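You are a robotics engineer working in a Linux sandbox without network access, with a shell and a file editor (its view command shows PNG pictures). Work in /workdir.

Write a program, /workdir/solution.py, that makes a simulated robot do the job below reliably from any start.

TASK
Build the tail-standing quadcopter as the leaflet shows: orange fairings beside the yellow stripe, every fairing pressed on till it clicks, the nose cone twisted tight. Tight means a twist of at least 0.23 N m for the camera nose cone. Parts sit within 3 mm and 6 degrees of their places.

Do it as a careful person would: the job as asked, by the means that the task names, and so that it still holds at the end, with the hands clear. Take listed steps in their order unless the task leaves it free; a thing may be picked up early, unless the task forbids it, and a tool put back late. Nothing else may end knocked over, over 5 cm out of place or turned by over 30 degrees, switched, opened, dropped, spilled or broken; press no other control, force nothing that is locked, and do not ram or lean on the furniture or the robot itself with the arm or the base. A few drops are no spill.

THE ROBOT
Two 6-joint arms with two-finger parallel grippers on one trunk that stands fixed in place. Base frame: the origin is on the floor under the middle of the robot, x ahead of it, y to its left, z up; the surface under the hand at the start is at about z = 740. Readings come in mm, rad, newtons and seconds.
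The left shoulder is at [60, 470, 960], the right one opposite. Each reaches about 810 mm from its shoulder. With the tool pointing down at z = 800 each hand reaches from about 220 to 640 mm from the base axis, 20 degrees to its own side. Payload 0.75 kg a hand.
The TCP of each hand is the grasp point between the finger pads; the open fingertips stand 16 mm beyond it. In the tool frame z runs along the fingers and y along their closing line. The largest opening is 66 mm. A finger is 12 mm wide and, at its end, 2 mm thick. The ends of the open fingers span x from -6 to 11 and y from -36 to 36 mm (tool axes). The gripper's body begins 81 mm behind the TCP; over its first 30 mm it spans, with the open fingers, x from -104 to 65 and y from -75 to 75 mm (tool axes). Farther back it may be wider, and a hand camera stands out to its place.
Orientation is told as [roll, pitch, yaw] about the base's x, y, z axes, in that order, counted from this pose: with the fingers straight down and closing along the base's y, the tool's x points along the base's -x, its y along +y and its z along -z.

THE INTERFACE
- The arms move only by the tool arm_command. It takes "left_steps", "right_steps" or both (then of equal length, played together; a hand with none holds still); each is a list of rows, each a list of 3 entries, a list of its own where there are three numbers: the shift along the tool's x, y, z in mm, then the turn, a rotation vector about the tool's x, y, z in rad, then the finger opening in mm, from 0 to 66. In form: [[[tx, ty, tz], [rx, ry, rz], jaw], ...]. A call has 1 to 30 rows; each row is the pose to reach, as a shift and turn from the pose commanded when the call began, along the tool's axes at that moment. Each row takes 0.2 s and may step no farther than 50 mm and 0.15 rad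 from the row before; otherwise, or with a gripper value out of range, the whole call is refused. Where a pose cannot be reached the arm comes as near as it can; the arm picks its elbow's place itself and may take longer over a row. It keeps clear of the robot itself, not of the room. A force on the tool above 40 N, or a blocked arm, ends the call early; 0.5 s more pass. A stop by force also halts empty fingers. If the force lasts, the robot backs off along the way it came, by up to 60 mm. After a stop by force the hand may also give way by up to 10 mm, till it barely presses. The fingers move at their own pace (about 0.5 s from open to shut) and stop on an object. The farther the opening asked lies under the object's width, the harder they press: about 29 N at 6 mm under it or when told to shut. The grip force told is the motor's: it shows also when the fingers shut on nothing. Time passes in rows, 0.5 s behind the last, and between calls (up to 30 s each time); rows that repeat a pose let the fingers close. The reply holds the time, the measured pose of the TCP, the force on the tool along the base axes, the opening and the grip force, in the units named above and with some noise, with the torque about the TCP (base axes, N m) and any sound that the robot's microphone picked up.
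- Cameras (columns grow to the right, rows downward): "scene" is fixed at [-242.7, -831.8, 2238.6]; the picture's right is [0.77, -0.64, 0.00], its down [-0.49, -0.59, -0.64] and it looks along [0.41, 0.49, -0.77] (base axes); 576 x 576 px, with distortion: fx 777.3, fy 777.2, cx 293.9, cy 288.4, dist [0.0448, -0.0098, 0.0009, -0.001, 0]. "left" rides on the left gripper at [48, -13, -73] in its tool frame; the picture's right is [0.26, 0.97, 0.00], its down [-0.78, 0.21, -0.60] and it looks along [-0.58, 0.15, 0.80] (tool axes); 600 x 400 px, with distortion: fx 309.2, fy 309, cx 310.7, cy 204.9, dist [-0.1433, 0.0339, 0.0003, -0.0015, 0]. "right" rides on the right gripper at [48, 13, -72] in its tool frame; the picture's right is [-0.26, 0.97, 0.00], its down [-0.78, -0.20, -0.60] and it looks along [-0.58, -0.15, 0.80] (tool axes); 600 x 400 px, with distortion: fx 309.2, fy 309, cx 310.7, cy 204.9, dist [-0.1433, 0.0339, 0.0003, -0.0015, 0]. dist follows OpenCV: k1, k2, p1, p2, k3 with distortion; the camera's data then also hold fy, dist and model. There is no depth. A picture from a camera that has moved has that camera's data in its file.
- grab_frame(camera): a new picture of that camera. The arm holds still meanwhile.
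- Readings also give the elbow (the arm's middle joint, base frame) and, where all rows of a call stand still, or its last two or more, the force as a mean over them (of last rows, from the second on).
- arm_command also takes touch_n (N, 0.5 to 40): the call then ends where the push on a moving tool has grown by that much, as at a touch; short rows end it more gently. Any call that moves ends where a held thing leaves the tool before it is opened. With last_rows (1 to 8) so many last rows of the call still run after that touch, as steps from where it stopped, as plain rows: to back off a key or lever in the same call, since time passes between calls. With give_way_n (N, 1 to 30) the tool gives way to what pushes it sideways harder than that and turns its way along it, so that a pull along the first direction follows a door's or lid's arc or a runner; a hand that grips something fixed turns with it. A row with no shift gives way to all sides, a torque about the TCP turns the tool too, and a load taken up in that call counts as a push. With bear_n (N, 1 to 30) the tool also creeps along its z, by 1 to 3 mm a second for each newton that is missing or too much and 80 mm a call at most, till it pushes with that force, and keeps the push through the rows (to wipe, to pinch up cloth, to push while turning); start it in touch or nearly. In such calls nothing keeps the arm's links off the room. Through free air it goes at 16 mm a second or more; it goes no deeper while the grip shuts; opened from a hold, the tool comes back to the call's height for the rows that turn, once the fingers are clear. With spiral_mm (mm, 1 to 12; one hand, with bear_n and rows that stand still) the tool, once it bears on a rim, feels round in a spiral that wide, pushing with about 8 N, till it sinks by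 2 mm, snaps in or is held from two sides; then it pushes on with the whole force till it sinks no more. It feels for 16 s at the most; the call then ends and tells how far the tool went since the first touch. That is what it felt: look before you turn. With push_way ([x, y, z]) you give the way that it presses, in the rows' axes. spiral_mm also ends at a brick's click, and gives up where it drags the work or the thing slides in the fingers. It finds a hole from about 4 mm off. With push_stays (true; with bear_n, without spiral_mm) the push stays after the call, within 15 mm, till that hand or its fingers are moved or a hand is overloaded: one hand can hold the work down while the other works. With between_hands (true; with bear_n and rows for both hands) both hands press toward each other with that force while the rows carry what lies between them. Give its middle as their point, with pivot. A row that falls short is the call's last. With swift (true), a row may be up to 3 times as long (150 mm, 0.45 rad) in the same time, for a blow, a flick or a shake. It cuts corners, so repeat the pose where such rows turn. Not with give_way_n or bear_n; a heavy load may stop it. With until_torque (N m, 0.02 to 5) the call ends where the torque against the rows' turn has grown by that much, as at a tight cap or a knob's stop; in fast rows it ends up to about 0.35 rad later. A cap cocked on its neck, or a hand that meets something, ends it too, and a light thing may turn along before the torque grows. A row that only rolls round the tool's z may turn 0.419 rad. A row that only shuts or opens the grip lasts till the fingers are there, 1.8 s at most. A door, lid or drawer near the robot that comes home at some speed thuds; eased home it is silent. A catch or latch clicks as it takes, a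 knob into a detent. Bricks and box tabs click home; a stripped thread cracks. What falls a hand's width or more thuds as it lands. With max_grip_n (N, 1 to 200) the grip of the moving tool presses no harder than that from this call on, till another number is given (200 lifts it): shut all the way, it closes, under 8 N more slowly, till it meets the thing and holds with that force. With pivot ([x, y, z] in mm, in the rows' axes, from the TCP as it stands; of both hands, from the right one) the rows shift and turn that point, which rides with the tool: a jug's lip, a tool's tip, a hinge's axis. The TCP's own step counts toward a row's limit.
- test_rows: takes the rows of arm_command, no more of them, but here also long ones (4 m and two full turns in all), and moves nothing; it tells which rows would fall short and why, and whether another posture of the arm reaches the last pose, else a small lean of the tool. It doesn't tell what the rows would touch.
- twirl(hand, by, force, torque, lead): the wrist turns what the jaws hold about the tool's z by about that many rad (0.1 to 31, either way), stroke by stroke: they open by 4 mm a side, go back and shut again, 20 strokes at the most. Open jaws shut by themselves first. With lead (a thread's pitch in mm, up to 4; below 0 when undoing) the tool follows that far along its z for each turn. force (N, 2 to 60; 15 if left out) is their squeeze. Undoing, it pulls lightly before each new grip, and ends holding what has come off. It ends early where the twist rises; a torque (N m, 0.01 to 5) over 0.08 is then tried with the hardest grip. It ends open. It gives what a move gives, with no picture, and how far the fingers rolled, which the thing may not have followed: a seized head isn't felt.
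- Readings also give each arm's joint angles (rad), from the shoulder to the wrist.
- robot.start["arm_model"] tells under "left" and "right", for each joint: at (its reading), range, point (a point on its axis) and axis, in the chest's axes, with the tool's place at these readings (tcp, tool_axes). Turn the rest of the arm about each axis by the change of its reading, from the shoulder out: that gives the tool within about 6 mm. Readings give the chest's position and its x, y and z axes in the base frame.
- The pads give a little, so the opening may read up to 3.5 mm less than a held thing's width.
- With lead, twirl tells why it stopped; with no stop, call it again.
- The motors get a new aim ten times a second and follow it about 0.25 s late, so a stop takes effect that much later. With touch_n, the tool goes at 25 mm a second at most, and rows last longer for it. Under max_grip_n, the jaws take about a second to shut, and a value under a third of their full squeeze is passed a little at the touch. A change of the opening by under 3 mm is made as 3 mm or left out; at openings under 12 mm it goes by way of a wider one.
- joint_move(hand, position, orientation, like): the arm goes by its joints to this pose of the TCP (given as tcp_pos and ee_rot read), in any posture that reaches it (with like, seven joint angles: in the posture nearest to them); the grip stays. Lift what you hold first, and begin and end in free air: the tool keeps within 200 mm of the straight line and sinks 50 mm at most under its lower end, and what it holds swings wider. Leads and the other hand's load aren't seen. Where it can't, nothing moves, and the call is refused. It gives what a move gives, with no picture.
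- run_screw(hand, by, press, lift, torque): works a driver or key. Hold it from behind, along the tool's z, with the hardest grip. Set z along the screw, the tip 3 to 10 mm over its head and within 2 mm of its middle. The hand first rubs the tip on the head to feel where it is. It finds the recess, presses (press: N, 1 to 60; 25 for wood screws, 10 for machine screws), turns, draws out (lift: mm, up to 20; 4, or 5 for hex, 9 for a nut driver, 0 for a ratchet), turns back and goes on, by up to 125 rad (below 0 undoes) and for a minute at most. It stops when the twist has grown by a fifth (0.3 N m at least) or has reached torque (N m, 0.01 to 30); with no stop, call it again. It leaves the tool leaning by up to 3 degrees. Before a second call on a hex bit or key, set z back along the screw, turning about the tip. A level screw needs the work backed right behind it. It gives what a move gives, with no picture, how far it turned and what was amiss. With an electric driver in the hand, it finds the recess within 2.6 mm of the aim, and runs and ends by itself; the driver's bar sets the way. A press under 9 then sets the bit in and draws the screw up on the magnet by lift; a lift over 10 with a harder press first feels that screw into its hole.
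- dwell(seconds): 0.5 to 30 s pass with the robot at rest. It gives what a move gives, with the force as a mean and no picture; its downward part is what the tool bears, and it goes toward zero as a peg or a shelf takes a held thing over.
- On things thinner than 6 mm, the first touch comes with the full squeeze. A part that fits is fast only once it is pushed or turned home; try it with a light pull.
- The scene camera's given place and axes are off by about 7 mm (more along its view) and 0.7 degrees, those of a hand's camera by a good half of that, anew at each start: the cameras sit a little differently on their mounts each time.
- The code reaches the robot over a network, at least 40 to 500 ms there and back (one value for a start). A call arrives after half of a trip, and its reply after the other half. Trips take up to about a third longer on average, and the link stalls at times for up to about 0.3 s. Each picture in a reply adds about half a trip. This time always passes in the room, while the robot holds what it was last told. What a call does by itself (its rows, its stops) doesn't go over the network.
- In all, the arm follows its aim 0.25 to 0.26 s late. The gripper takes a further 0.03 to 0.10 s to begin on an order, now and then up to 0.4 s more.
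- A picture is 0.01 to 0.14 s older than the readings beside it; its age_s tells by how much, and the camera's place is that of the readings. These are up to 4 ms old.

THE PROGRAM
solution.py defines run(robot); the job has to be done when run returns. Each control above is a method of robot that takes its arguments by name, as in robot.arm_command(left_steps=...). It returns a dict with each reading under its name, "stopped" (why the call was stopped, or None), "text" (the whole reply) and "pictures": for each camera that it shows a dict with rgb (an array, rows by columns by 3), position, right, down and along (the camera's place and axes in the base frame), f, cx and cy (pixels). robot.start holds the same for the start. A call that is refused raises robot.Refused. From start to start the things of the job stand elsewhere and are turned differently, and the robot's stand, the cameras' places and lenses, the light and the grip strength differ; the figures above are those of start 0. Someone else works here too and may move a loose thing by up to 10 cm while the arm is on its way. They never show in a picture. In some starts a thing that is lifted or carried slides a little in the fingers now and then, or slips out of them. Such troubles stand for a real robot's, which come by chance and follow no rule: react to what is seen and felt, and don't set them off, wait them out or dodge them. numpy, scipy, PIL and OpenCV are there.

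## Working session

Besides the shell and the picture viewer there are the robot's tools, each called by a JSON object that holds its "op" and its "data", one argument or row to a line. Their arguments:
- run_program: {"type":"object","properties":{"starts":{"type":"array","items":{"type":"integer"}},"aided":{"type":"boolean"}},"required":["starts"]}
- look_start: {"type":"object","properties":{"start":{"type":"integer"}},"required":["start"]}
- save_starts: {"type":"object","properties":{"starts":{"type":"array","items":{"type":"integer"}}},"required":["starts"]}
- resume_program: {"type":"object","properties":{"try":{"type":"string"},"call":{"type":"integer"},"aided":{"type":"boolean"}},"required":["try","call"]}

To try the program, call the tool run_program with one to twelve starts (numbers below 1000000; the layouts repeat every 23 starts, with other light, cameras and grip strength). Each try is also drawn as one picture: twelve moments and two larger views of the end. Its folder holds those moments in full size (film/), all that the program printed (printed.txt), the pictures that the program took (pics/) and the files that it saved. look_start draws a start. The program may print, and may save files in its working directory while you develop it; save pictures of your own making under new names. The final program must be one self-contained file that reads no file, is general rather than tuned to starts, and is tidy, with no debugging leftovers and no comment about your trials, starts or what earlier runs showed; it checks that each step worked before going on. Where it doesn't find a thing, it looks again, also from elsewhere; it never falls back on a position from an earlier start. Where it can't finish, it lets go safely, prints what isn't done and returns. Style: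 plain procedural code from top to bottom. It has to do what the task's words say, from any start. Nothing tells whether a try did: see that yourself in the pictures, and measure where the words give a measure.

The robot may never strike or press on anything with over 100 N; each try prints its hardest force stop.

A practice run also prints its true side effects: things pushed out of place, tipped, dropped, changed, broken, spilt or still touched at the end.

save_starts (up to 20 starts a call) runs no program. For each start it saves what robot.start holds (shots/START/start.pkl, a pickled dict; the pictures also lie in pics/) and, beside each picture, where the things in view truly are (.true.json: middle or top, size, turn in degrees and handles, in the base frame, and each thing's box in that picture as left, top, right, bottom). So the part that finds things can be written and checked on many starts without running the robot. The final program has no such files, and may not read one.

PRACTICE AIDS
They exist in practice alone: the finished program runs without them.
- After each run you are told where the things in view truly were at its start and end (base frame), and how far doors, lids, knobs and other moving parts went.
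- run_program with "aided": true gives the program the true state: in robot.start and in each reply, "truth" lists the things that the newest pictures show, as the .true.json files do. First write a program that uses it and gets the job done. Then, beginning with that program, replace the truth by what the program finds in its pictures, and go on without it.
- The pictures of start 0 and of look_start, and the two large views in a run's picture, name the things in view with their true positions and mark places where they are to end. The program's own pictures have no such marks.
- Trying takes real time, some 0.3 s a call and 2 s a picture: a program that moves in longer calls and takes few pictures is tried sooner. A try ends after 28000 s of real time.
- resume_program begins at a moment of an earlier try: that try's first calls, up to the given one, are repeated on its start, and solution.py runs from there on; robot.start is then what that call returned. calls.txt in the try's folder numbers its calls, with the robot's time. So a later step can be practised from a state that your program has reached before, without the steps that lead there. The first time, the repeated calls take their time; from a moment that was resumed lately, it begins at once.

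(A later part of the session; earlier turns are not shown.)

```bash
cd /workdir && ls && cat mk.sh && wc -l src/*.py && cat src/head.py src/vision.py
```

```text
__pycache__
c1.py
calib.py
crop.py
dev.py
dv.py
fitdims.py
g1.py
g2.py
g3.py
g4.py
jig.pkl
jig2.pkl
k1.pkl
k1.py
k1.txt
k2.py
k3.py
k4.py
k5.pkl
k5.py
k6.py
m1.py
m2.py
masks0.pkl
mk.sh
mont.py
pics
runs
s1.py
s2.py
s3.py
s4.py
s5.py
shots
solution.py
src
start0
t1.py
t2.py
t3.py
t4.py
t5.py
t6.py
t7.py
t7b.py
v
v1.py
w1.py
w2.py
#!/bin/bash
cd /workdir/src; cat head.py vision.py parts.py arm.py calib.py hand.py "$@" > ../solution.py; python3 -m py_compile ../solution.py
  242 src/arm.py
   84 src/arm0.py
   87 src/calib.py
   50 src/dbg.py
   13 src/e1.py
   21 src/e10.py
   30 src/e11.py
   28 src/e12.py
   29 src/e13.py
   27 src/e14.py
   21 src/e15.py
   43 src/e16.py
   18 src/e17.py
   20 src/e18.py
   25 src/e19.py
   40 src/e2.py
   39 src/e20.py
   36 src/e3.py
    9 src/e4.py
   54 src/e8.py
   52 src/e9.py
   30 src/find.py
   79 src/hand.py
    8 src/head.py
  108 src/parts.py
  331 src/vision.py
   37 src/x_base.py
   41 src/x_exp.py
   56 src/x_kin.py
 1658 total
import itertools

import cv2
import numpy as np
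from scipy.optimize import least_squares
from scipy.spatial import ConvexHull
from scipy.spatial.transform import Rotation

# ---------------------------------------------------------------- poses

def turn(vector):
    return cv2.Rodrigues(np.array(vector, float))[0]


def turn_of(R):
    return Rotation.from_matrix(R).as_rotvec()


def Rx(a):
    return turn([a, 0, 0])


def Ry(a):
    return turn([0, a, 0])


def Rz(a):
    return turn([0, 0, a])


def pose(p=(0, 0, 0), R=np.eye(3)):
    T = np.eye(4)
    T[:3, :3] = R
    T[:3, 3] = p
    return T


def inv(T):
    return pose(-T[:3, :3].T @ T[:3, 3], T[:3, :3].T)


def apply(T, points):
    return np.asarray(points, float) @ T[:3, :3].T + T[:3, 3]


def nudged(T, step):
    """T shifted by step[:3] and turned about its own origin by step[3:], both in base axes."""
    return pose(T[:3, 3] + step[:3], turn(step[3:]) @ T[:3, :3])


def gap(T, start):
    """The step that nudges start into T."""
    return np.r_[T[:3, 3] - start[:3, 3], turn_of(T[:3, :3] @ start[:3, :3].T)]


def unit(v):
    return v / np.maximum(np.linalg.norm(v, axis=-1, keepdims=True), 1e-12)


def wrap(angle, period=2 * np.pi):
    return (angle + period / 2) % period - period / 2


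# ---------------------------------------------------------------- shapes

def new_shape():
    """Edge samples with their tangents, smooth outlines, and convex hulls that hide what lies behind."""
    return dict(points=np.zeros((0, 3)), tangents=np.zeros((0, 3)), lathes=[], lofts=[], hulls=[])


def add_lines(shape, corners, T=np.eye(4), closed=False, step=1.5):
    corners = apply(T, corners)
    ends = np.roll(corners, -1, 0) if closed else corners[1:]
    for a, b in zip(corners, ends):
        n = max(1, int(np.linalg.norm(b - a) / step + 0.137))
        share = (np.arange(n) + 1.0) / (n + 1)
        shape['points'] = np.vstack([shape['points'], a + share[:, None] * (b - a)])
        shape['tangents'] = np.vstack([shape['tangents'], np.tile(unit(b - a), (n, 1))])


def add_arc(shape, radius, z, T=np.eye(4), start=0.0, end=2 * np.pi, step=1.5):
    n = max(8, int(radius * (end - start) / step + 0.137))
    a = start + (np.arange(n) + 0.5) / n * (end - start)
    shape['points'] = np.vstack([shape['points'], apply(T, np.c_[radius * np.cos(a), radius * np.sin(a), z + 0 * a])])
    shape['tangents'] = np.vstack([shape['tangents'], np.c_[-np.sin(a), np.cos(a), 0 * a] @ T[:3, :3].T])


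def add_hull(shape, corners, T=np.eye(4)):
    corners = apply(T, corners)
    planes = ConvexHull(corners).equations
    planes = planes[np.unique(planes.round(3), axis=0, return_index=True)[1]]
    middle = corners.mean(0)
    shape['hulls'].append((planes, middle, np.linalg.norm(corners - middle, axis=1).max(), corners))


def add_box(shape, x, y, z, T=np.eye(4), step=1.5, foot=True):
    ring = [(x[0], y[0]), (x[1], y[0]), (x[1], y[1]), (x[0], y[1])]
    for level in z if foot else z[1:]:
        add_lines(shape, [(a, b, level) for a, b in ring], T, True, step)
    for a, b in ring:
        add_lines(shape, [(a, b, z[0]), (a, b, z[1])], T, step=step)
    add_hull(shape, [(a, b, level) for a, b in ring for level in z], T)


def add_lathe(shape, profile, T=np.eye(4), step=1.5):
    """A convex body of revolution about z; profile lists (radius, z) from the bottom up."""
    profile = np.array(profile, float)
    rows = []
    for a, b in zip(profile, profile[1:]):
        n = max(1, int(np.linalg.norm(b - a) / step + 0.137))
        normal = unit(np.array([b[1] - a[1], a[0] - b[0]]))
        rows += [np.r_[a + (k + 0.5) / n * (b - a), normal] for k in range(n)]
    shape['lathes'].append((np.array(rows), T))
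    coarse = profile[np.unique(np.linspace(0, len(profile) - 1, 6).round().astype(int))]
    a = np.arange(16) * np.pi / 8
    add_hull(shape, np.vstack([np.c_[r * np.cos(a), r * np.sin(a), z + 0 * a] for r, z in coarse]), T)


def add_loft(shape, first, second):
    """A convex body ruled between two closed curves with equally many points."""
    shape['lofts'].append((first, second))
    add_hull(shape, np.vstack([first[::4], second[::4]]))


def edges_seen_from(shape, eye):
    """All edge samples of a shape, with the outlines of its smooth parts as they appear from eye."""
    points, tangents = [shape['points']], [shape['tangents']]
    for rows, T in shape['lathes']:
        local = apply(inv(T), eye)
        r, z, nr, nz = rows.T
        cosine = (nr * r + nz * (z - local[2])) / np.maximum(nr * np.hypot(*local[:2]), 1e-9)
        for side in (-1, 1):
            a = np.arctan2(local[1], local[0]) + side * np.arccos(np.clip(cosine, -1, 1))
            P = np.c_[r * np.cos(a), r * np.sin(a), z]
            tangent = unit(np.cross(np.c_[nr * np.cos(a), nr * np.sin(a), nz], P - local))
            points.append(apply(T, P))
            tangents.append(tangent @ T[:3, :3].T * (np.abs(cosine) < 1)[:, None])
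    for first, second in shape['lofts']:
        normals = np.cross(np.roll(first, -1, 0) - first, second - first)
        front = ((first - eye) * normals).sum(1) > 0
        share = np.linspace(0.03, 0.97, 36)[:, None]
        for k in (np.argmax(front & ~np.roll(front, 1)), np.argmax(~front & np.roll(front, 1))):
            points.append(first[k] + share * (second[k] - first[k]))
            tangents.append(np.tile(unit(second[k] - first[k]), (len(share), 1)))
    return np.vstack(points), np.vstack(tangents)


def hidden(points, eye, bodies, swell=-0.25):
    """Which of the points cannot be seen from eye for the bodies, each a (shape, pose)."""
    out = np.zeros(len(points), bool)
    for shape, T in bodies:
        back = inv(T)
        start = apply(back, eye)
        rays = apply(back, points) - start
        length = np.linalg.norm(rays, axis=1)
        for planes, middle, radius, _ in shape['hulls']:
            along = np.clip(rays @ (middle - start) / length ** 2, 0, 1)
            miss = np.linalg.norm(start + along[:, None] * rays - middle, axis=1)
            near = np.flatnonzero(~out & (miss < radius + max(swell, 0)))
            if len(near) == 0:
                continue
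            slope = rays[near] @ planes[:, :3].T
            cross = (swell - planes[:, :3] @ start - planes[:, 3]) / np.where(np.abs(slope) < 1e-9, 1e-9, slope)
            enter = np.where(slope <= -1e-9, cross, 0).max(1)
            leave = np.where(slope > -1e-9, cross, 1).min(1)
            out[near[enter < np.minimum(leave, 1)]] = True
    return out


# ---------------------------------------------------------------- cameras

def project(lens, X):
    """Pixels of points given in a camera's frame."""
    z = np.maximum(X[..., 2], 1.0)
    x, y = np.clip(X[..., 0] / z, -2, 2), np.clip(X[..., 1] / z, -2, 2)
    k1, k2, p1, p2, k3 = lens['dist']
    r2 = x * x + y * y
    radial = 1 + r2 * (k1 + r2 * (k2 + r2 * k3))
    u = x * radial + 2 * p1 * x * y + p2 * (r2 + 2 * x * x)
    v = y * radial + p1 * (r2 + 2 * y * y) + 2 * p2 * x * y
    return np.stack([lens['f'] * u + lens['cx'], lens['fy'] * v + lens['cy']], -1)


def rays_of(lens, pixels):
    K = np.array([[lens['f'], 0, lens['cx']], [0, lens['fy'], lens['cy']], [0, 0, 1]])
    xy = cv2.undistortPoints(np.asarray(pixels, float).reshape(-1, 1, 2), K, np.asarray(lens['dist'], float))[:, 0]
    return np.c_[xy, np.ones(len(xy))]


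def make_view(picture):
    """A picture prepared for measuring, with the camera's pose as it is told."""
    axes = np.column_stack([picture['right'], picture['down'], picture['along']])
    told = pose(picture['position'], Rotation.from_matrix(axes).as_matrix())
    lens = dict(f=picture['f'], fy=picture.get('fy', picture['f']), cx=picture['cx'], cy=picture['cy'],
                dist=np.asarray(picture.get('dist', np.zeros(5)), float))
    rgb = np.asarray(picture['rgb']).astype(np.float32)
    return dict(rgb=rgb, tone=cv2.GaussianBlur(rgb, (0, 0), 0.6), lens=lens, told=told, T=told.copy(),
                free=np.ones(rgb.shape[:2], bool))


def pixels_of(view, points):
    return project(view['lens'], apply(inv(view['T']), points))


def in_picture(view, pixels, margin=3):
    height, width = view['free'].shape
    u, v = pixels[..., 0], pixels[..., 1]
    inside = (u > margin) & (u < width - 1 - margin) & (v > margin) & (v < height - 1 - margin)
    return inside & view['free'][np.clip(v, 0, height - 1).round().astype(int), np.clip(u, 0, width - 1).round().astype(int)]


def sample(image, pixels):
    grid = pixels.astype(np.float32)
    return cv2.remap(image, grid[..., 0], grid[..., 1], cv2.INTER_LINEAR, borderMode=cv2.BORDER_REPLICATE)


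def visible_edges(view, shape, T, bodies):
    """Edge samples of one body that this view should show: indices, points, pixels and normals in the picture."""
    eye = view['T'][:3, 3]
    points, tangents = edges_seen_from(shape, apply(inv(T), eye))
    to_camera = inv(view['T']) @ T
    X = apply(to_camera, points)
    pixels = project(view['lens'], X)
    along = project(view['lens'], X + 0.1 * tangents @ to_camera[:3, :3].T) - pixels
    speed = np.linalg.norm(along, axis=1) * np.linalg.norm(X, axis=1) / (0.1 * view['lens']['f'])
    keep = np.flatnonzero((X[:, 2] > 15) & (speed > 0.2) & in_picture(view, pixels))
    keep = keep[~hidden(apply(T, points[keep]), eye, bodies)]
    return keep, points[keep], pixels[keep], unit(along[keep, ::-1] * [1, -1])


def edge_strength(view, pixels, normals, reach):
    """Contrast across each edge sample, at half-pixel offsets along its normal."""
    offsets = np.arange(-2 * reach - 4, 2 * reach + 5) * 0.5
    line = pixels[:, None] + offsets[None, :, None] * normals[:, None]
    side = normals[:, None, ::-1] * [1, -1]
    tone = sum(sample(view['tone'], line + k * side) for k in (-1.2, 0, 1.2)) / 3
    change = np.linalg.norm(tone[:, 3:] - tone[:, :-3], axis=2) / np.sqrt(3)
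    level = (tone[:, 3:] + tone[:, :-3]).mean(2) / 2
    return (offsets[3:] + offsets[:-3]) / 2, change, level


def find_edges(view, pixels, normals, reach):
    """Offset to the likeliest edge within reach pixels of each sample, and how much to trust it."""
    offsets, change, level = edge_strength(view, pixels, normals, int(np.ceil(reach)))
    middle = change[:, 1:-1]
    clear = np.clip((middle - 1.0) / (4 + 0.06 * level[:, 1:-1]), 0, None)
    peak = (middle >= change[:, :-2]) & (middle > change[:, 2:])
    worth = peak * clear / (1 + 0.5 * clear) * np.exp(-(offsets[1:-1] / reach) ** 2)
    k = worth.argmax(1)
    n = np.arange(len(k))
    a, b, c = change[n, k], change[n, k + 1], change[n, k + 2]
    offset = offsets[k + 1] + 0.5 * np.clip(0.5 * (a - c) / np.minimum(a - 2 * b + c, -1e-6), -0.5, 0.5)
    return offset, np.minimum(clear[n, k], 1) ** 2 * (worth[n, k] > 0)


def pixel_slopes(view, points, normals):
    """How far each point moves along its normal in the picture per mm along the base axes."""
    base = pixels_of(view, points)
    return np.stack([((pixels_of(view, points + 0.01 * axis) - base) * normals).sum(1) / 0.01 for axis in np.eye(3)], 1)


def edge_maps(view, blur):
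    """Edge contrast for eight directions of the normal, saturated so that faint edges count too."""
    if blur not in view:
        tone = cv2.GaussianBlur(view['rgb'], (0, 0), 1.0)
        gx, gy = (cv2.Sobel(tone, cv2.CV_32F, *d, scale=0.125) for d in ((1, 0), (0, 1)))
        xx, xy, yy = (gx * gx).mean(2), (gx * gy).mean(2), (gy * gy).mean(2)
        size = np.sqrt(xx + yy)
        clear = np.clip((size - 0.6) / (1.5 + 0.025 * tone.mean(2)), 0, 1) * view['free']
        angle = 0.5 * np.arctan2(2 * xy, xx - yy)
        maps = [(clear * np.cos(angle - k * np.pi / 8) ** 12).astype(np.float32) for k in range(8)]
        view[blur] = np.array([cv2.GaussianBlur(m, (0, 0), blur) - cv2.GaussianBlur(m, (0, 0), 3 * blur + 3) for m in maps])
    return view[blur]


def edge_score(view, pixels, normals, blur):
    """Mean edge response for sets of samples; the last axis but one runs over the samples."""
    maps = edge_maps(view, blur)
    way = np.round(np.arctan2(normals[..., 1], normals[..., 0]) * 8 / np.pi).astype(int) % 8
    u = np.clip(pixels[..., 0] + 0.5, 0, maps.shape[2] - 1).astype(int)
    v = np.clip(pixels[..., 1] + 0.5, 0, maps.shape[1] - 1).astype(int)
    return (maps[way, v, u] * in_picture(view, pixels, 1)).mean(-1)


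def aim_camera(view, bodies, pivot, angle, shift):
    """Search for the camera's pose: turns up to angle about the pivot, shifts up to shift pixels."""
    parts = [(T,) + visible_edges(view, shape, T, bodies)[1:] for shape, T in bodies]
    points = np.vstack([apply(T, P) for T, P, _, _ in parts])
    normals = np.vstack([n for _, _, _, n in parts])
    pick = np.linspace(0, len(points) - 1, min(len(points), 300)).astype(int)
    points, normals = points[pick], normals[pick]
    steps = np.arange(-shift, shift + 1, 2.0)
    shifts = np.stack(np.meshgrid(steps, steps), -1).reshape(-1, 1, 2)
    turns = np.linspace(-angle, angle, 2 * int(angle / 0.035 + 0.5) + 1)
    trials = []
    for w in itertools.product(turns, repeat=3):
        if np.linalg.norm(w) < 1.1 * angle + 1e-6:
            T = pose(pivot) @ pose(R=turn(w)) @ pose(-pivot) @ view['T']
            score = edge_score(view, project(view['lens'], apply(inv(T), points)) + shifts, normals, 2.0)
            du, dv = shifts[score.argmax(), 0] * apply(inv(T), points)[:, 2].mean() / view['lens']['f']
            trials.append((score.max(), T @ pose((-du, -dv, 0))))
    trials.sort(key=lambda trial: -trial[0])
    return [T for _, T in trials[:3]]


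def edge_terms(view, shape, T, bodies, reach):
    """For one body in one view: offsets of the edges found, their weights, and their slopes by a nudge of the body."""
    _, points, pixels, normals = visible_edges(view, shape, T, bodies)
    if len(points) < 6:
        return np.zeros((0, 6)), np.zeros(0), np.zeros(0)
    offsets, weights = find_edges(view, pixels, normals, reach)
    points = apply(T, points)
    slopes = pixel_slopes(view, points, normals)
    return np.c_[slopes, np.cross(points - T[:3, 3], slopes)], offsets, weights


def match(views, shape, T, spread, others=(), reaches=(5, 4, 3, 2, 1.5), guess=None):
    """The pose that lays a body's edges on those of the pictures, what they tell of it, and the share that fits.

    spread is the covariance of the nudge that may lead from the guess to the true pose."""
    guess = T if guess is None else guess
    belief = np.linalg.inv(spread)
    for reach in reaches:
        terms = [edge_terms(view, shape, T, [(shape, T)] + list(others), reach) for view in views]
        J, offsets, weights = (np.concatenate(part) for part in zip(*terms))
        step, misfit, known = np.zeros(6), offsets, np.zeros((6, 6))
        for k in range(5):
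            width = max(0.6, reach / (1 + 0.7 * k))
            trust = weights / (1 + (misfit / width) ** 2) ** 2 / width ** 2
            known = J.T @ (J * trust[:, None])
            step = np.linalg.solve(known + belief, J.T @ (trust * offsets) - belief @ gap(T, guess))
            misfit = offsets - J @ step
        T = nudged(T, step)
    good = (weights * (np.abs(misfit) < 0.7)).sum()
    return dict(T=T, known=known, share=good / max(len(weights), 1), count=good)


def spread_of(shift, angle):
    return np.diag(np.r_[np.ones(3) * shift, np.ones(3) * angle] ** 2)
```

```bash
cd /workdir && cat src/parts.py src/arm.py
```

```text
# ---------------------------------------------------------------- the parts, in mm

FUSELAGE_TOP, SHOULDER_RING, SLOT_FLOOR, SLOT_BACK = 137.0, 131.0, 67.0, 17.6
DIAGONALS = np.pi / 4 + np.arange(4) * np.pi / 2


def jig_shape():
    """The fuselage in its jig; the origin is on the table under its axis and the stripe faces -x."""
    shape = new_shape()
    add_arc(shape, 106.95, 6.1, step=4)
    add_lathe(shape, [(27.9, 66.2), (27.9, SHOULDER_RING)])
    add_lathe(shape, [(24.63, SHOULDER_RING), (24.63, FUSELAGE_TOP)])
    neck, head = 2.85, 5.89
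    mouth, flank = np.sqrt(24.63 ** 2 - neck ** 2), np.sqrt(27.9 ** 2 - neck ** 2)
    half_slot = [(mouth, neck), (22.43, neck), (22.43, head), (SLOT_BACK, head)]
    for angle in DIAGONALS:
        T = pose(R=Rz(angle))
        add_lines(shape, [(x, y, FUSELAGE_TOP) for x, y in half_slot] + [(x, -y, FUSELAGE_TOP) for x, y in half_slot[::-1]], T, step=1.2)
        add_lines(shape, [(14.05, -14.05, FUSELAGE_TOP), (14.05, 14.05, FUSELAGE_TOP)], T)
        for side in (-1, 1):
            add_box(shape, (84.23, 95.67), sorted((13.04 * side, 18.52 * side)), (6.1, 65.5), T, 2.5, foot=False)
            add_lines(shape, [(flank, neck * side, SHOULDER_RING), (flank, neck * side, SLOT_FLOOR)], T)
        for radius, z in ((24.63, FUSELAGE_TOP), (27.9, SHOULDER_RING)):
            add_arc(shape, radius, z, T, np.arcsin(neck / radius), np.pi / 2 - np.arcsin(neck / radius))
        add_arc(shape, 1.48, 8.1, pose(Rz(angle - np.pi / 4) @ [91.85, 0, 0]))
    add_lines(shape, [(-27.44, y, z) for y, z in ((-6.44, 71.1), (6.44, 71.1), (6.44, 126.6), (-6.44, 126.6))], closed=True)
    return shape


JIG = jig_shape()


def wing_shape():
    """The origin is under the back of the rail and x runs toward the ring."""
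    shape = new_shape()
    head, neck, height = 5.58, 2.63, 64.0
    half_rail = [(10.63, neck), (4.26, neck), (4.26, head), (0, head)]
    add_lines(shape, [(x, y, height) for x, y in half_rail] + [(x, -y, height) for x, y in half_rail[::-1]], step=1.2)
    for x, y in itertools.product((0, 4.26), (-head, head)):
        add_lines(shape, [(x, y, 3), (x, y, height)])
    add_lines(shape, [(0.9, 0.9 - head, 0), (0.9, head - 0.9, 0)], step=1.2)
    add_hull(shape, list(itertools.product((0, 4.26), (-head, head), (2, height))))
    add_hull(shape, list(itertools.product((4.26, 10.63), (-neck, neck), (0, height))))
    a = np.arange(128) * np.pi / 64
    up, across = np.cos(a), np.sin(a) * (1 - 0.06 * np.cos(a) + 0.46 * np.cos(a) ** 2)
    root = np.c_[10.63 + 0 * a, 6.41 * across, 32.2 * (1 + up)]
    tip = np.c_[53.82 + 0 * a, 6.0 * across, 17.3 * (1 + up)]
    add_loft(shape, root, tip)
    add_lines(shape, root[::2], closed=True, step=9)
    add_lines(shape, tip[::3], closed=True, step=9)
    T = pose((RING_PLACE, 0, 0))
    add_lathe(shape, [(17.48, 0), (17.48, RING_HEIGHT)], T)
    for radius, z in ((17.48, 0), (17.48, RING_HEIGHT), (11.77, RING_HEIGHT)):
        add_arc(shape, radius, z, T)
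    return shape


RING_PLACE, RING_HEIGHT = 72.1, 11.9
WING = wing_shape()


def bullet_shape(radius, shoulder, height):
    shape = new_shape()
    a = np.linspace(0, np.pi / 2, 14)[:-1]
    add_lathe(shape, [(radius, 0)] + list(zip(radius * np.cos(a) ** 1.1, shoulder + (height - shoulder) * np.sin(a))) + [(0.01, height)])
    add_arc(shape, radius, 0)
    return shape


def cone_shape():
    """The lens looks toward -x."""
    shape = bullet_shape(27.7, 30.7, 76.1)
    T = pose((-19.9, 0, 62.35), Ry(-1.19))
    add_arc(shape, 7.72, 0, T)
    add_arc(shape, 4.73, 0, T)
    add_lathe(shape, [(7.72, -4), (7.72, 0)], T)
    return shape


def battery_shape():
    shape = new_shape()
    add_box(shape, (-13.65, 13.65), (-13.65, 13.65), (0, 73.6))
    add_lines(shape, [(-13.65, -13.65, 6.2), (13.65, -13.65, 6.2), (13.65, 13.65, 6.2), (-13.65, 13.65, 6.2)], closed=True)
    return shape


def motor_shape():
    """The origin is in the plane on which the flange rests."""
    shape = new_shape()
    add_lathe(shape, [(14.2, 0), (14.2, 4.57), (13.4, 5.37)])
    add_lathe(shape, [(6.98, 5.37), (6.98, 17.0), (6.18, 17.8)])
    for radius, z in ((14.2, 0), (14.2, 4.57), (6.98, 5.37), (6.98, 17.0)):
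        add_arc(shape, radius, z)
    add_lathe(shape, [(10.5, -25), (10.5, 0)])
    add_arc(shape, 10.5, -25)
    return shape


def stand_shape():
    shape = new_shape()
    add_box(shape, (-110, 110), (-30, 30), (0, STAND_HEIGHT), step=3)
    return shape


STAND_HEIGHT = 38.0
FAIRING, CONE, BATTERY, MOTOR, STAND = bullet_shape(17.55, 19.7, 42.0), cone_shape(), battery_shape(), motor_shape(), stand_shape()


# ---------------------------------------------------------------- the arms and their errors

HANDS = ('left', 'right')
DOWN = np.diag([-1.0, 1.0, -1.0])
UPPER_ARM, FOREARM, HAND_LENGTH, ELBOW_OFFSET = 305.85, 300.0, 199.75, 0.19595
JOINT_SIGNS = {'left': np.array([-1, 1, 1, -1, 1, -1]), 'right': np.ones(6)}
JOINT_LOW = np.array([-2.0, -1.6, 0.0, -2.95, 0.12, -2.95])
JOINT_HIGH = np.array([2.0, 1.19, 2.9, 2.95, 2.15, 2.95])
# Per arm: offsets of the six joints, shift and turn of its base, shift and turn of its camera on the mount.
ARM_ERRORS = np.r_[0.025, 0.008, 0.008, 0.06, 0.03, 0.04, [5, 5, 2], [0.007] * 3, [3] * 3, [0.006] * 3]

# How far the joints give, in rad per N m, and how far an aim must lead to move them when they bear no load.
GIVE = np.array([0.005, 0.003, 0.003, 0.010, 0.008, 0.015])
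STICTION = np.array([0.0036, 0.0028, 0.0028, 0.002, 0.002, 0.004])

world = {}
arms = {}


def other(hand):
    return HANDS[1 - HANDS.index(hand)]


def chain(hand, q, errors=np.zeros(18)):
    """Tool pose, joint axes and points on them, for joint readings q and the given errors of the arm."""
    q = q + errors[:6]
    shoulder = arms[hand]['shoulder'] + errors[6:9]
    base = turn(errors[9:12]) @ Rz(q[0])
    forearm = base @ Ry(q[1] + q[2])
    rolled = forearm @ Rz(q[3])
    R = rolled @ Ry(q[4]) @ Rz(q[5])
    elbow = shoulder + base @ Ry(q[1] + ELBOW_OFFSET)[:, 2] * UPPER_ARM
    wrist = elbow + forearm[:, 2] * FOREARM
    axes = np.array([base[:, 2], base[:, 1], base[:, 1], forearm[:, 2], rolled[:, 1], R[:, 2]])
    return pose(wrist + R[:, 2] * HAND_LENGTH, R), axes, np.array([shoulder, shoulder, elbow, wrist, wrist, wrist])


def turn_slopes(axes, points, place):
    """Nudges of a pose at place, one column for a unit turn about each axis."""
    return np.vstack([np.cross(axes, place - points).T, axes.T])


def tool_at(hand, q):
    return chain(hand, q, arms[hand]['errors'])[0]


def tool_pose(hand):
    return tool_at(hand, arms[hand]['q'])


def camera_mount(hand):
    return nudged(arms[hand]['mount'], arms[hand]['errors'][12:])


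def camera_slopes(hand, q, place):
    """Nudges of a pose at place that rides with the camera, one column for each error of the arm."""
    tool, axes, points = chain(hand, q, arms[hand]['errors'])
    eye = (tool @ camera_mount(hand))[:3, 3]
    shifts = np.eye(6)[:, :3]
    return np.hstack([turn_slopes(axes, points, place), shifts, turn_slopes(np.eye(3), points[0], place),
                      shifts @ tool[:3, :3], turn_slopes(tool[:3, :3].T, eye, place)])


def joints_for(hand, T, reach=601.0):
    """Joint readings that put the true tool at T, or None."""
    errors = arms[hand]['errors']
    T = inv(pose(arms[hand]['shoulder'] + errors[6:9], turn(errors[9:12]))) @ T
    wrist = T[:3, 3] - HAND_LENGTH * T[:3, 2]
    span = np.linalg.norm(wrist)
    if not 200 < span < reach:
        return None
    bend = np.arccos((span ** 2 - UPPER_ARM ** 2 - FOREARM ** 2) / (2 * UPPER_ARM * FOREARM))
    rise = np.arctan2(np.hypot(*wrist[:2]), wrist[2]) - np.arctan2(FOREARM * np.sin(bend), UPPER_ARM + FOREARM * np.cos(bend))
    base = np.arctan2(wrist[1], wrist[0])
    M = (Rz(base) @ Ry(rise + bend)).T @ T[:3, :3]
    q = np.array([base, rise - ELBOW_OFFSET, bend + ELBOW_OFFSET, np.arctan2(M[1, 2], M[0, 2]),
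                  np.arccos(np.clip(M[2, 2], -1, 1)), np.arctan2(M[2, 1], -M[2, 0])]) - errors[:6]
    return q if np.all((q > JOINT_LOW) & (q < JOINT_HIGH)) else None


def leaning(heading, lean, roll=0.0):
    """Tool axes with the fingers leaning from the vertical toward the heading."""
    return Rz(heading) @ Ry(-lean) @ DOWN @ Rz(roll)


def read_pose(hand, reply):
    return pose(reply[hand + '_tcp_pos'], Rotation.from_euler('xyz', reply[hand + '_ee_rot']).as_matrix() @ DOWN)


def take_readings(reply):
    """Keep the reply; the coarse joint readings are sharpened by the finer reading of the tool's pose."""
    world['reply'] = reply
    scale = np.repeat([1 / 0.12, 1 / 0.001], 3)
    for hand in HANDS:
        q = np.delete(reply[hand + '_joint angles'], 2) * JOINT_SIGNS[hand]
        T, axes, points = chain(hand, q)
        J = turn_slopes(axes, points, T[:3, 3]) * scale[:, None]
        arms[hand]['q'] = q + np.linalg.solve(J.T @ J + np.eye(6) / 0.0015 ** 2, J.T @ (gap(read_pose(hand, reply), T) * scale))
        arms[hand]['width'] = reply[hand + '_gripper_width']
    return reply


def begin(robot):
    start = robot.start
    world.clear()
    world.update(robot=robot, sightings=[], things=[])
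    for hand in HANDS:
        arms[hand] = dict(shoulder=np.round(np.add(start['chest position'], start['arm_model'][hand]['point'][1])),
                          mount=inv(read_pose(hand, start)) @ make_view(start['pictures'][hand])['told'],
                          errors=np.zeros(18), jaw=66.0, held=None, adrift=True)
    take_readings(start)
    for hand in HANDS:
        arms[hand]['aim'] = arms[hand]['q'].copy()


# ---------------------------------------------------------------- moving

def rows_between(hand, first, last, pace):
    """Joint vectors from first to last, so close that each makes a row."""
    for count in itertools.count(1):
        path = [first + (last - first) * k / count for k in range(count + 1)]
        poses = [chain(hand, q)[0] for q in path]
        steps = np.array([gap(b, a) for a, b in zip(poses, poses[1:])])
        longest = max(np.linalg.norm(steps[:, :3], axis=1).max() / pace, np.linalg.norm(steps[:, 3:], axis=1).max() / 0.14)
        if longest <= 1 and np.abs(last - first).max() / count < 0.2:
            return path[1:]


def play(hand, aims, pace=45.0, hold=0, **options):
    """Lead the arm's aim through these joint vectors. Tells whether all rows ran."""
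    arm = arms[hand]
    path = [q for a, b in zip([arm['aim']] + list(aims), aims) for q in rows_between(hand, a, b, pace)]
    path += path[-1:] * hold
    for first in range(0, len(path), 24):
        part = path[first:first + 24]
        back = inv(chain(hand, arm['aim'])[0])
        steps = [back @ chain(hand, q)[0] for q in part]
        rows = [[S[:3, 3].tolist(), turn_of(S[:3, :3]).tolist(), float(arm['jaw'])] for S in steps]
        reply = take_readings(world['robot'].arm_command(**{hand + '_steps': rows}, **options))
        arm['aim'] = part[-1]
        if reply['stopped'] or 'approached as far as' in reply['text']:
            arm.update(aim=arm['q'].copy(), adrift=True)
            return False
    return True


def jump(hand, q):
    """Go by the joints, which also makes the arm's aim known again after a call that ended early."""
    T = chain(hand, q)[0]
    take_readings(world['robot'].joint_move(hand=hand, position=T[:3, 3].tolist(),
                                            orientation=Rotation.from_matrix(T[:3, :3] @ DOWN).as_euler('xyz').tolist(),
                                            like=np.insert(q * JOINT_SIGNS[hand], 2, 0).tolist()))
    arms[hand].update(aim=q.copy(), adrift=False)


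def dead_band(hand, q):
    """Middle and half width of the range of aims, counted from q, in which sag and friction keep the joints at q."""
    tool, axes, points = chain(hand, q)
    loads = ((7.85, (points[0] + points[2]) / 2, 2), (7.16, (points[2] + points[3]) / 2, 3), (7.06, apply(tool, [-15, 0, -105]), 6))
    torque = sum(-weight / 1000 * turn_slopes(axes, points, place)[2] * (np.arange(6) < joints) for weight, place, joints in loads)
    return -GIVE * torque, STICTION + 0.0015 * np.abs(torque)


def aims_for(hand, path, start):
    """Aims that lead the joints along the path by as much as sag and friction hold them back."""
    aims, at = [], start
    for q in path:
        way = np.sign(q - at) * (np.abs(q - at) > 0.0006)
        middle, half = dead_band(hand, q)
        aims.append(q + middle + way * half)
        at = np.where(way != 0, q, at)
    return aims


def drive(hand, path, pace=45.0, hold=1, **options):
    arm = arms[hand]
    if arm['adrift']:
        jump(hand, arm['q'] + dead_band(hand, arm['q'])[0])
    return play(hand, aims_for(hand, path, arm['q']), pace, hold, **options)


def straight(hand, first, last, step=12.0):
    """Joint vectors along the straight way between two tool poses, or None where part of it is out of reach."""
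    way = gap(last, first)
    count = int(max(np.linalg.norm(way[:3]) / step, np.linalg.norm(way[3:]) / 0.1)) + 1
    path = [joints_for(hand, nudged(first, way * k / count), 604.0) for k in range(1, count + 1)]
    return None if any(q is None for q in path) else path


def glide(hand, goal, pace=12.0, **options):
    path = straight(hand, tool_pose(hand), goal, pace)
    return path is not None and drive(hand, path, 45.0, **options)


def raised(T, height):
    return pose((0, 0, height)) @ T


def hover(hand, goal, point, tolerance=0.6, tries=7, rise=12.0):
    """Come down onto the goal over and over, each time allowing for the last miss, till a point of the tool is in its place.

    Every joint arrives moving, and the same way each time, so that its friction acts alike. Gives the miss that is left."""
    arm = arms[hand]
    q = joints_for(hand, goal, 604.0)
    back = joints_for(hand, raised(goal, rise), 605.5) - q
    back = np.where(back < 0, -1, 1) * np.maximum(np.abs(back), [0.005, 0.005, 0.006, 0.012, 0.012, 0.012])
    aims = aims_for(hand, [q + share * back for share in (1, 0.6, 0.3, 0.1, 0)], q)
    tool, axes, points = chain(hand, q, arm['errors'])
    J = turn_slopes(axes, points, apply(tool, point))[:3]
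    trim = np.zeros(6)
    for k in range(tries):
        play(hand, [aims[0] + trim] + [aim + trim for aim in aims], hold=2)
        miss = apply(tool_pose(hand), point) - apply(goal, point)
        print('   hover', miss.round(1), (1000 * (arm['q'] - q)).round(0))
        if np.hypot(*miss[:2]) < tolerance * (1 + 0.1 * k) and abs(miss[2]) < 1.0:
            break
        trim -= J.T @ np.linalg.solve(J @ J.T + 30.0 ** 2 * np.eye(3), miss) * 0.7
    return miss


def lower(hand, depth, step=2.0, hold=1, **options):
    """Go on straight down from where the tool is, keeping the lead that the joints have."""
    arm = arms[hand]
    start = tool_pose(hand)
    path = straight(hand, start, raised(start, -depth), step)
    return play(hand, [q + arm['aim'] - arm['q'] for q in path], hold=hold, **options)


def bear(hand, wrench, point, base, rows=6, hold=2):
    """Load the tool at a point with a force in N and a torque in N m, by leading the aim as far as the joints give."""
    arm = arms[hand]
    tool, axes, points = chain(hand, arm['q'])
    torque = turn_slopes(axes, points, apply(tool, point)).T @ (np.array(wrench) * np.repeat([0.001, 1], 3))
    aim = base + GIVE * torque
    return play(hand, [arm['aim'] + (aim - arm['aim']) * (k + 1) / rows for k in range(rows)], hold=hold)


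def set_jaw(hand, opening, rows=3, **options):
    arms[hand]['jaw'] = opening
    return play(hand, [arms[hand]['aim']], hold=rows - 1, **options)
```

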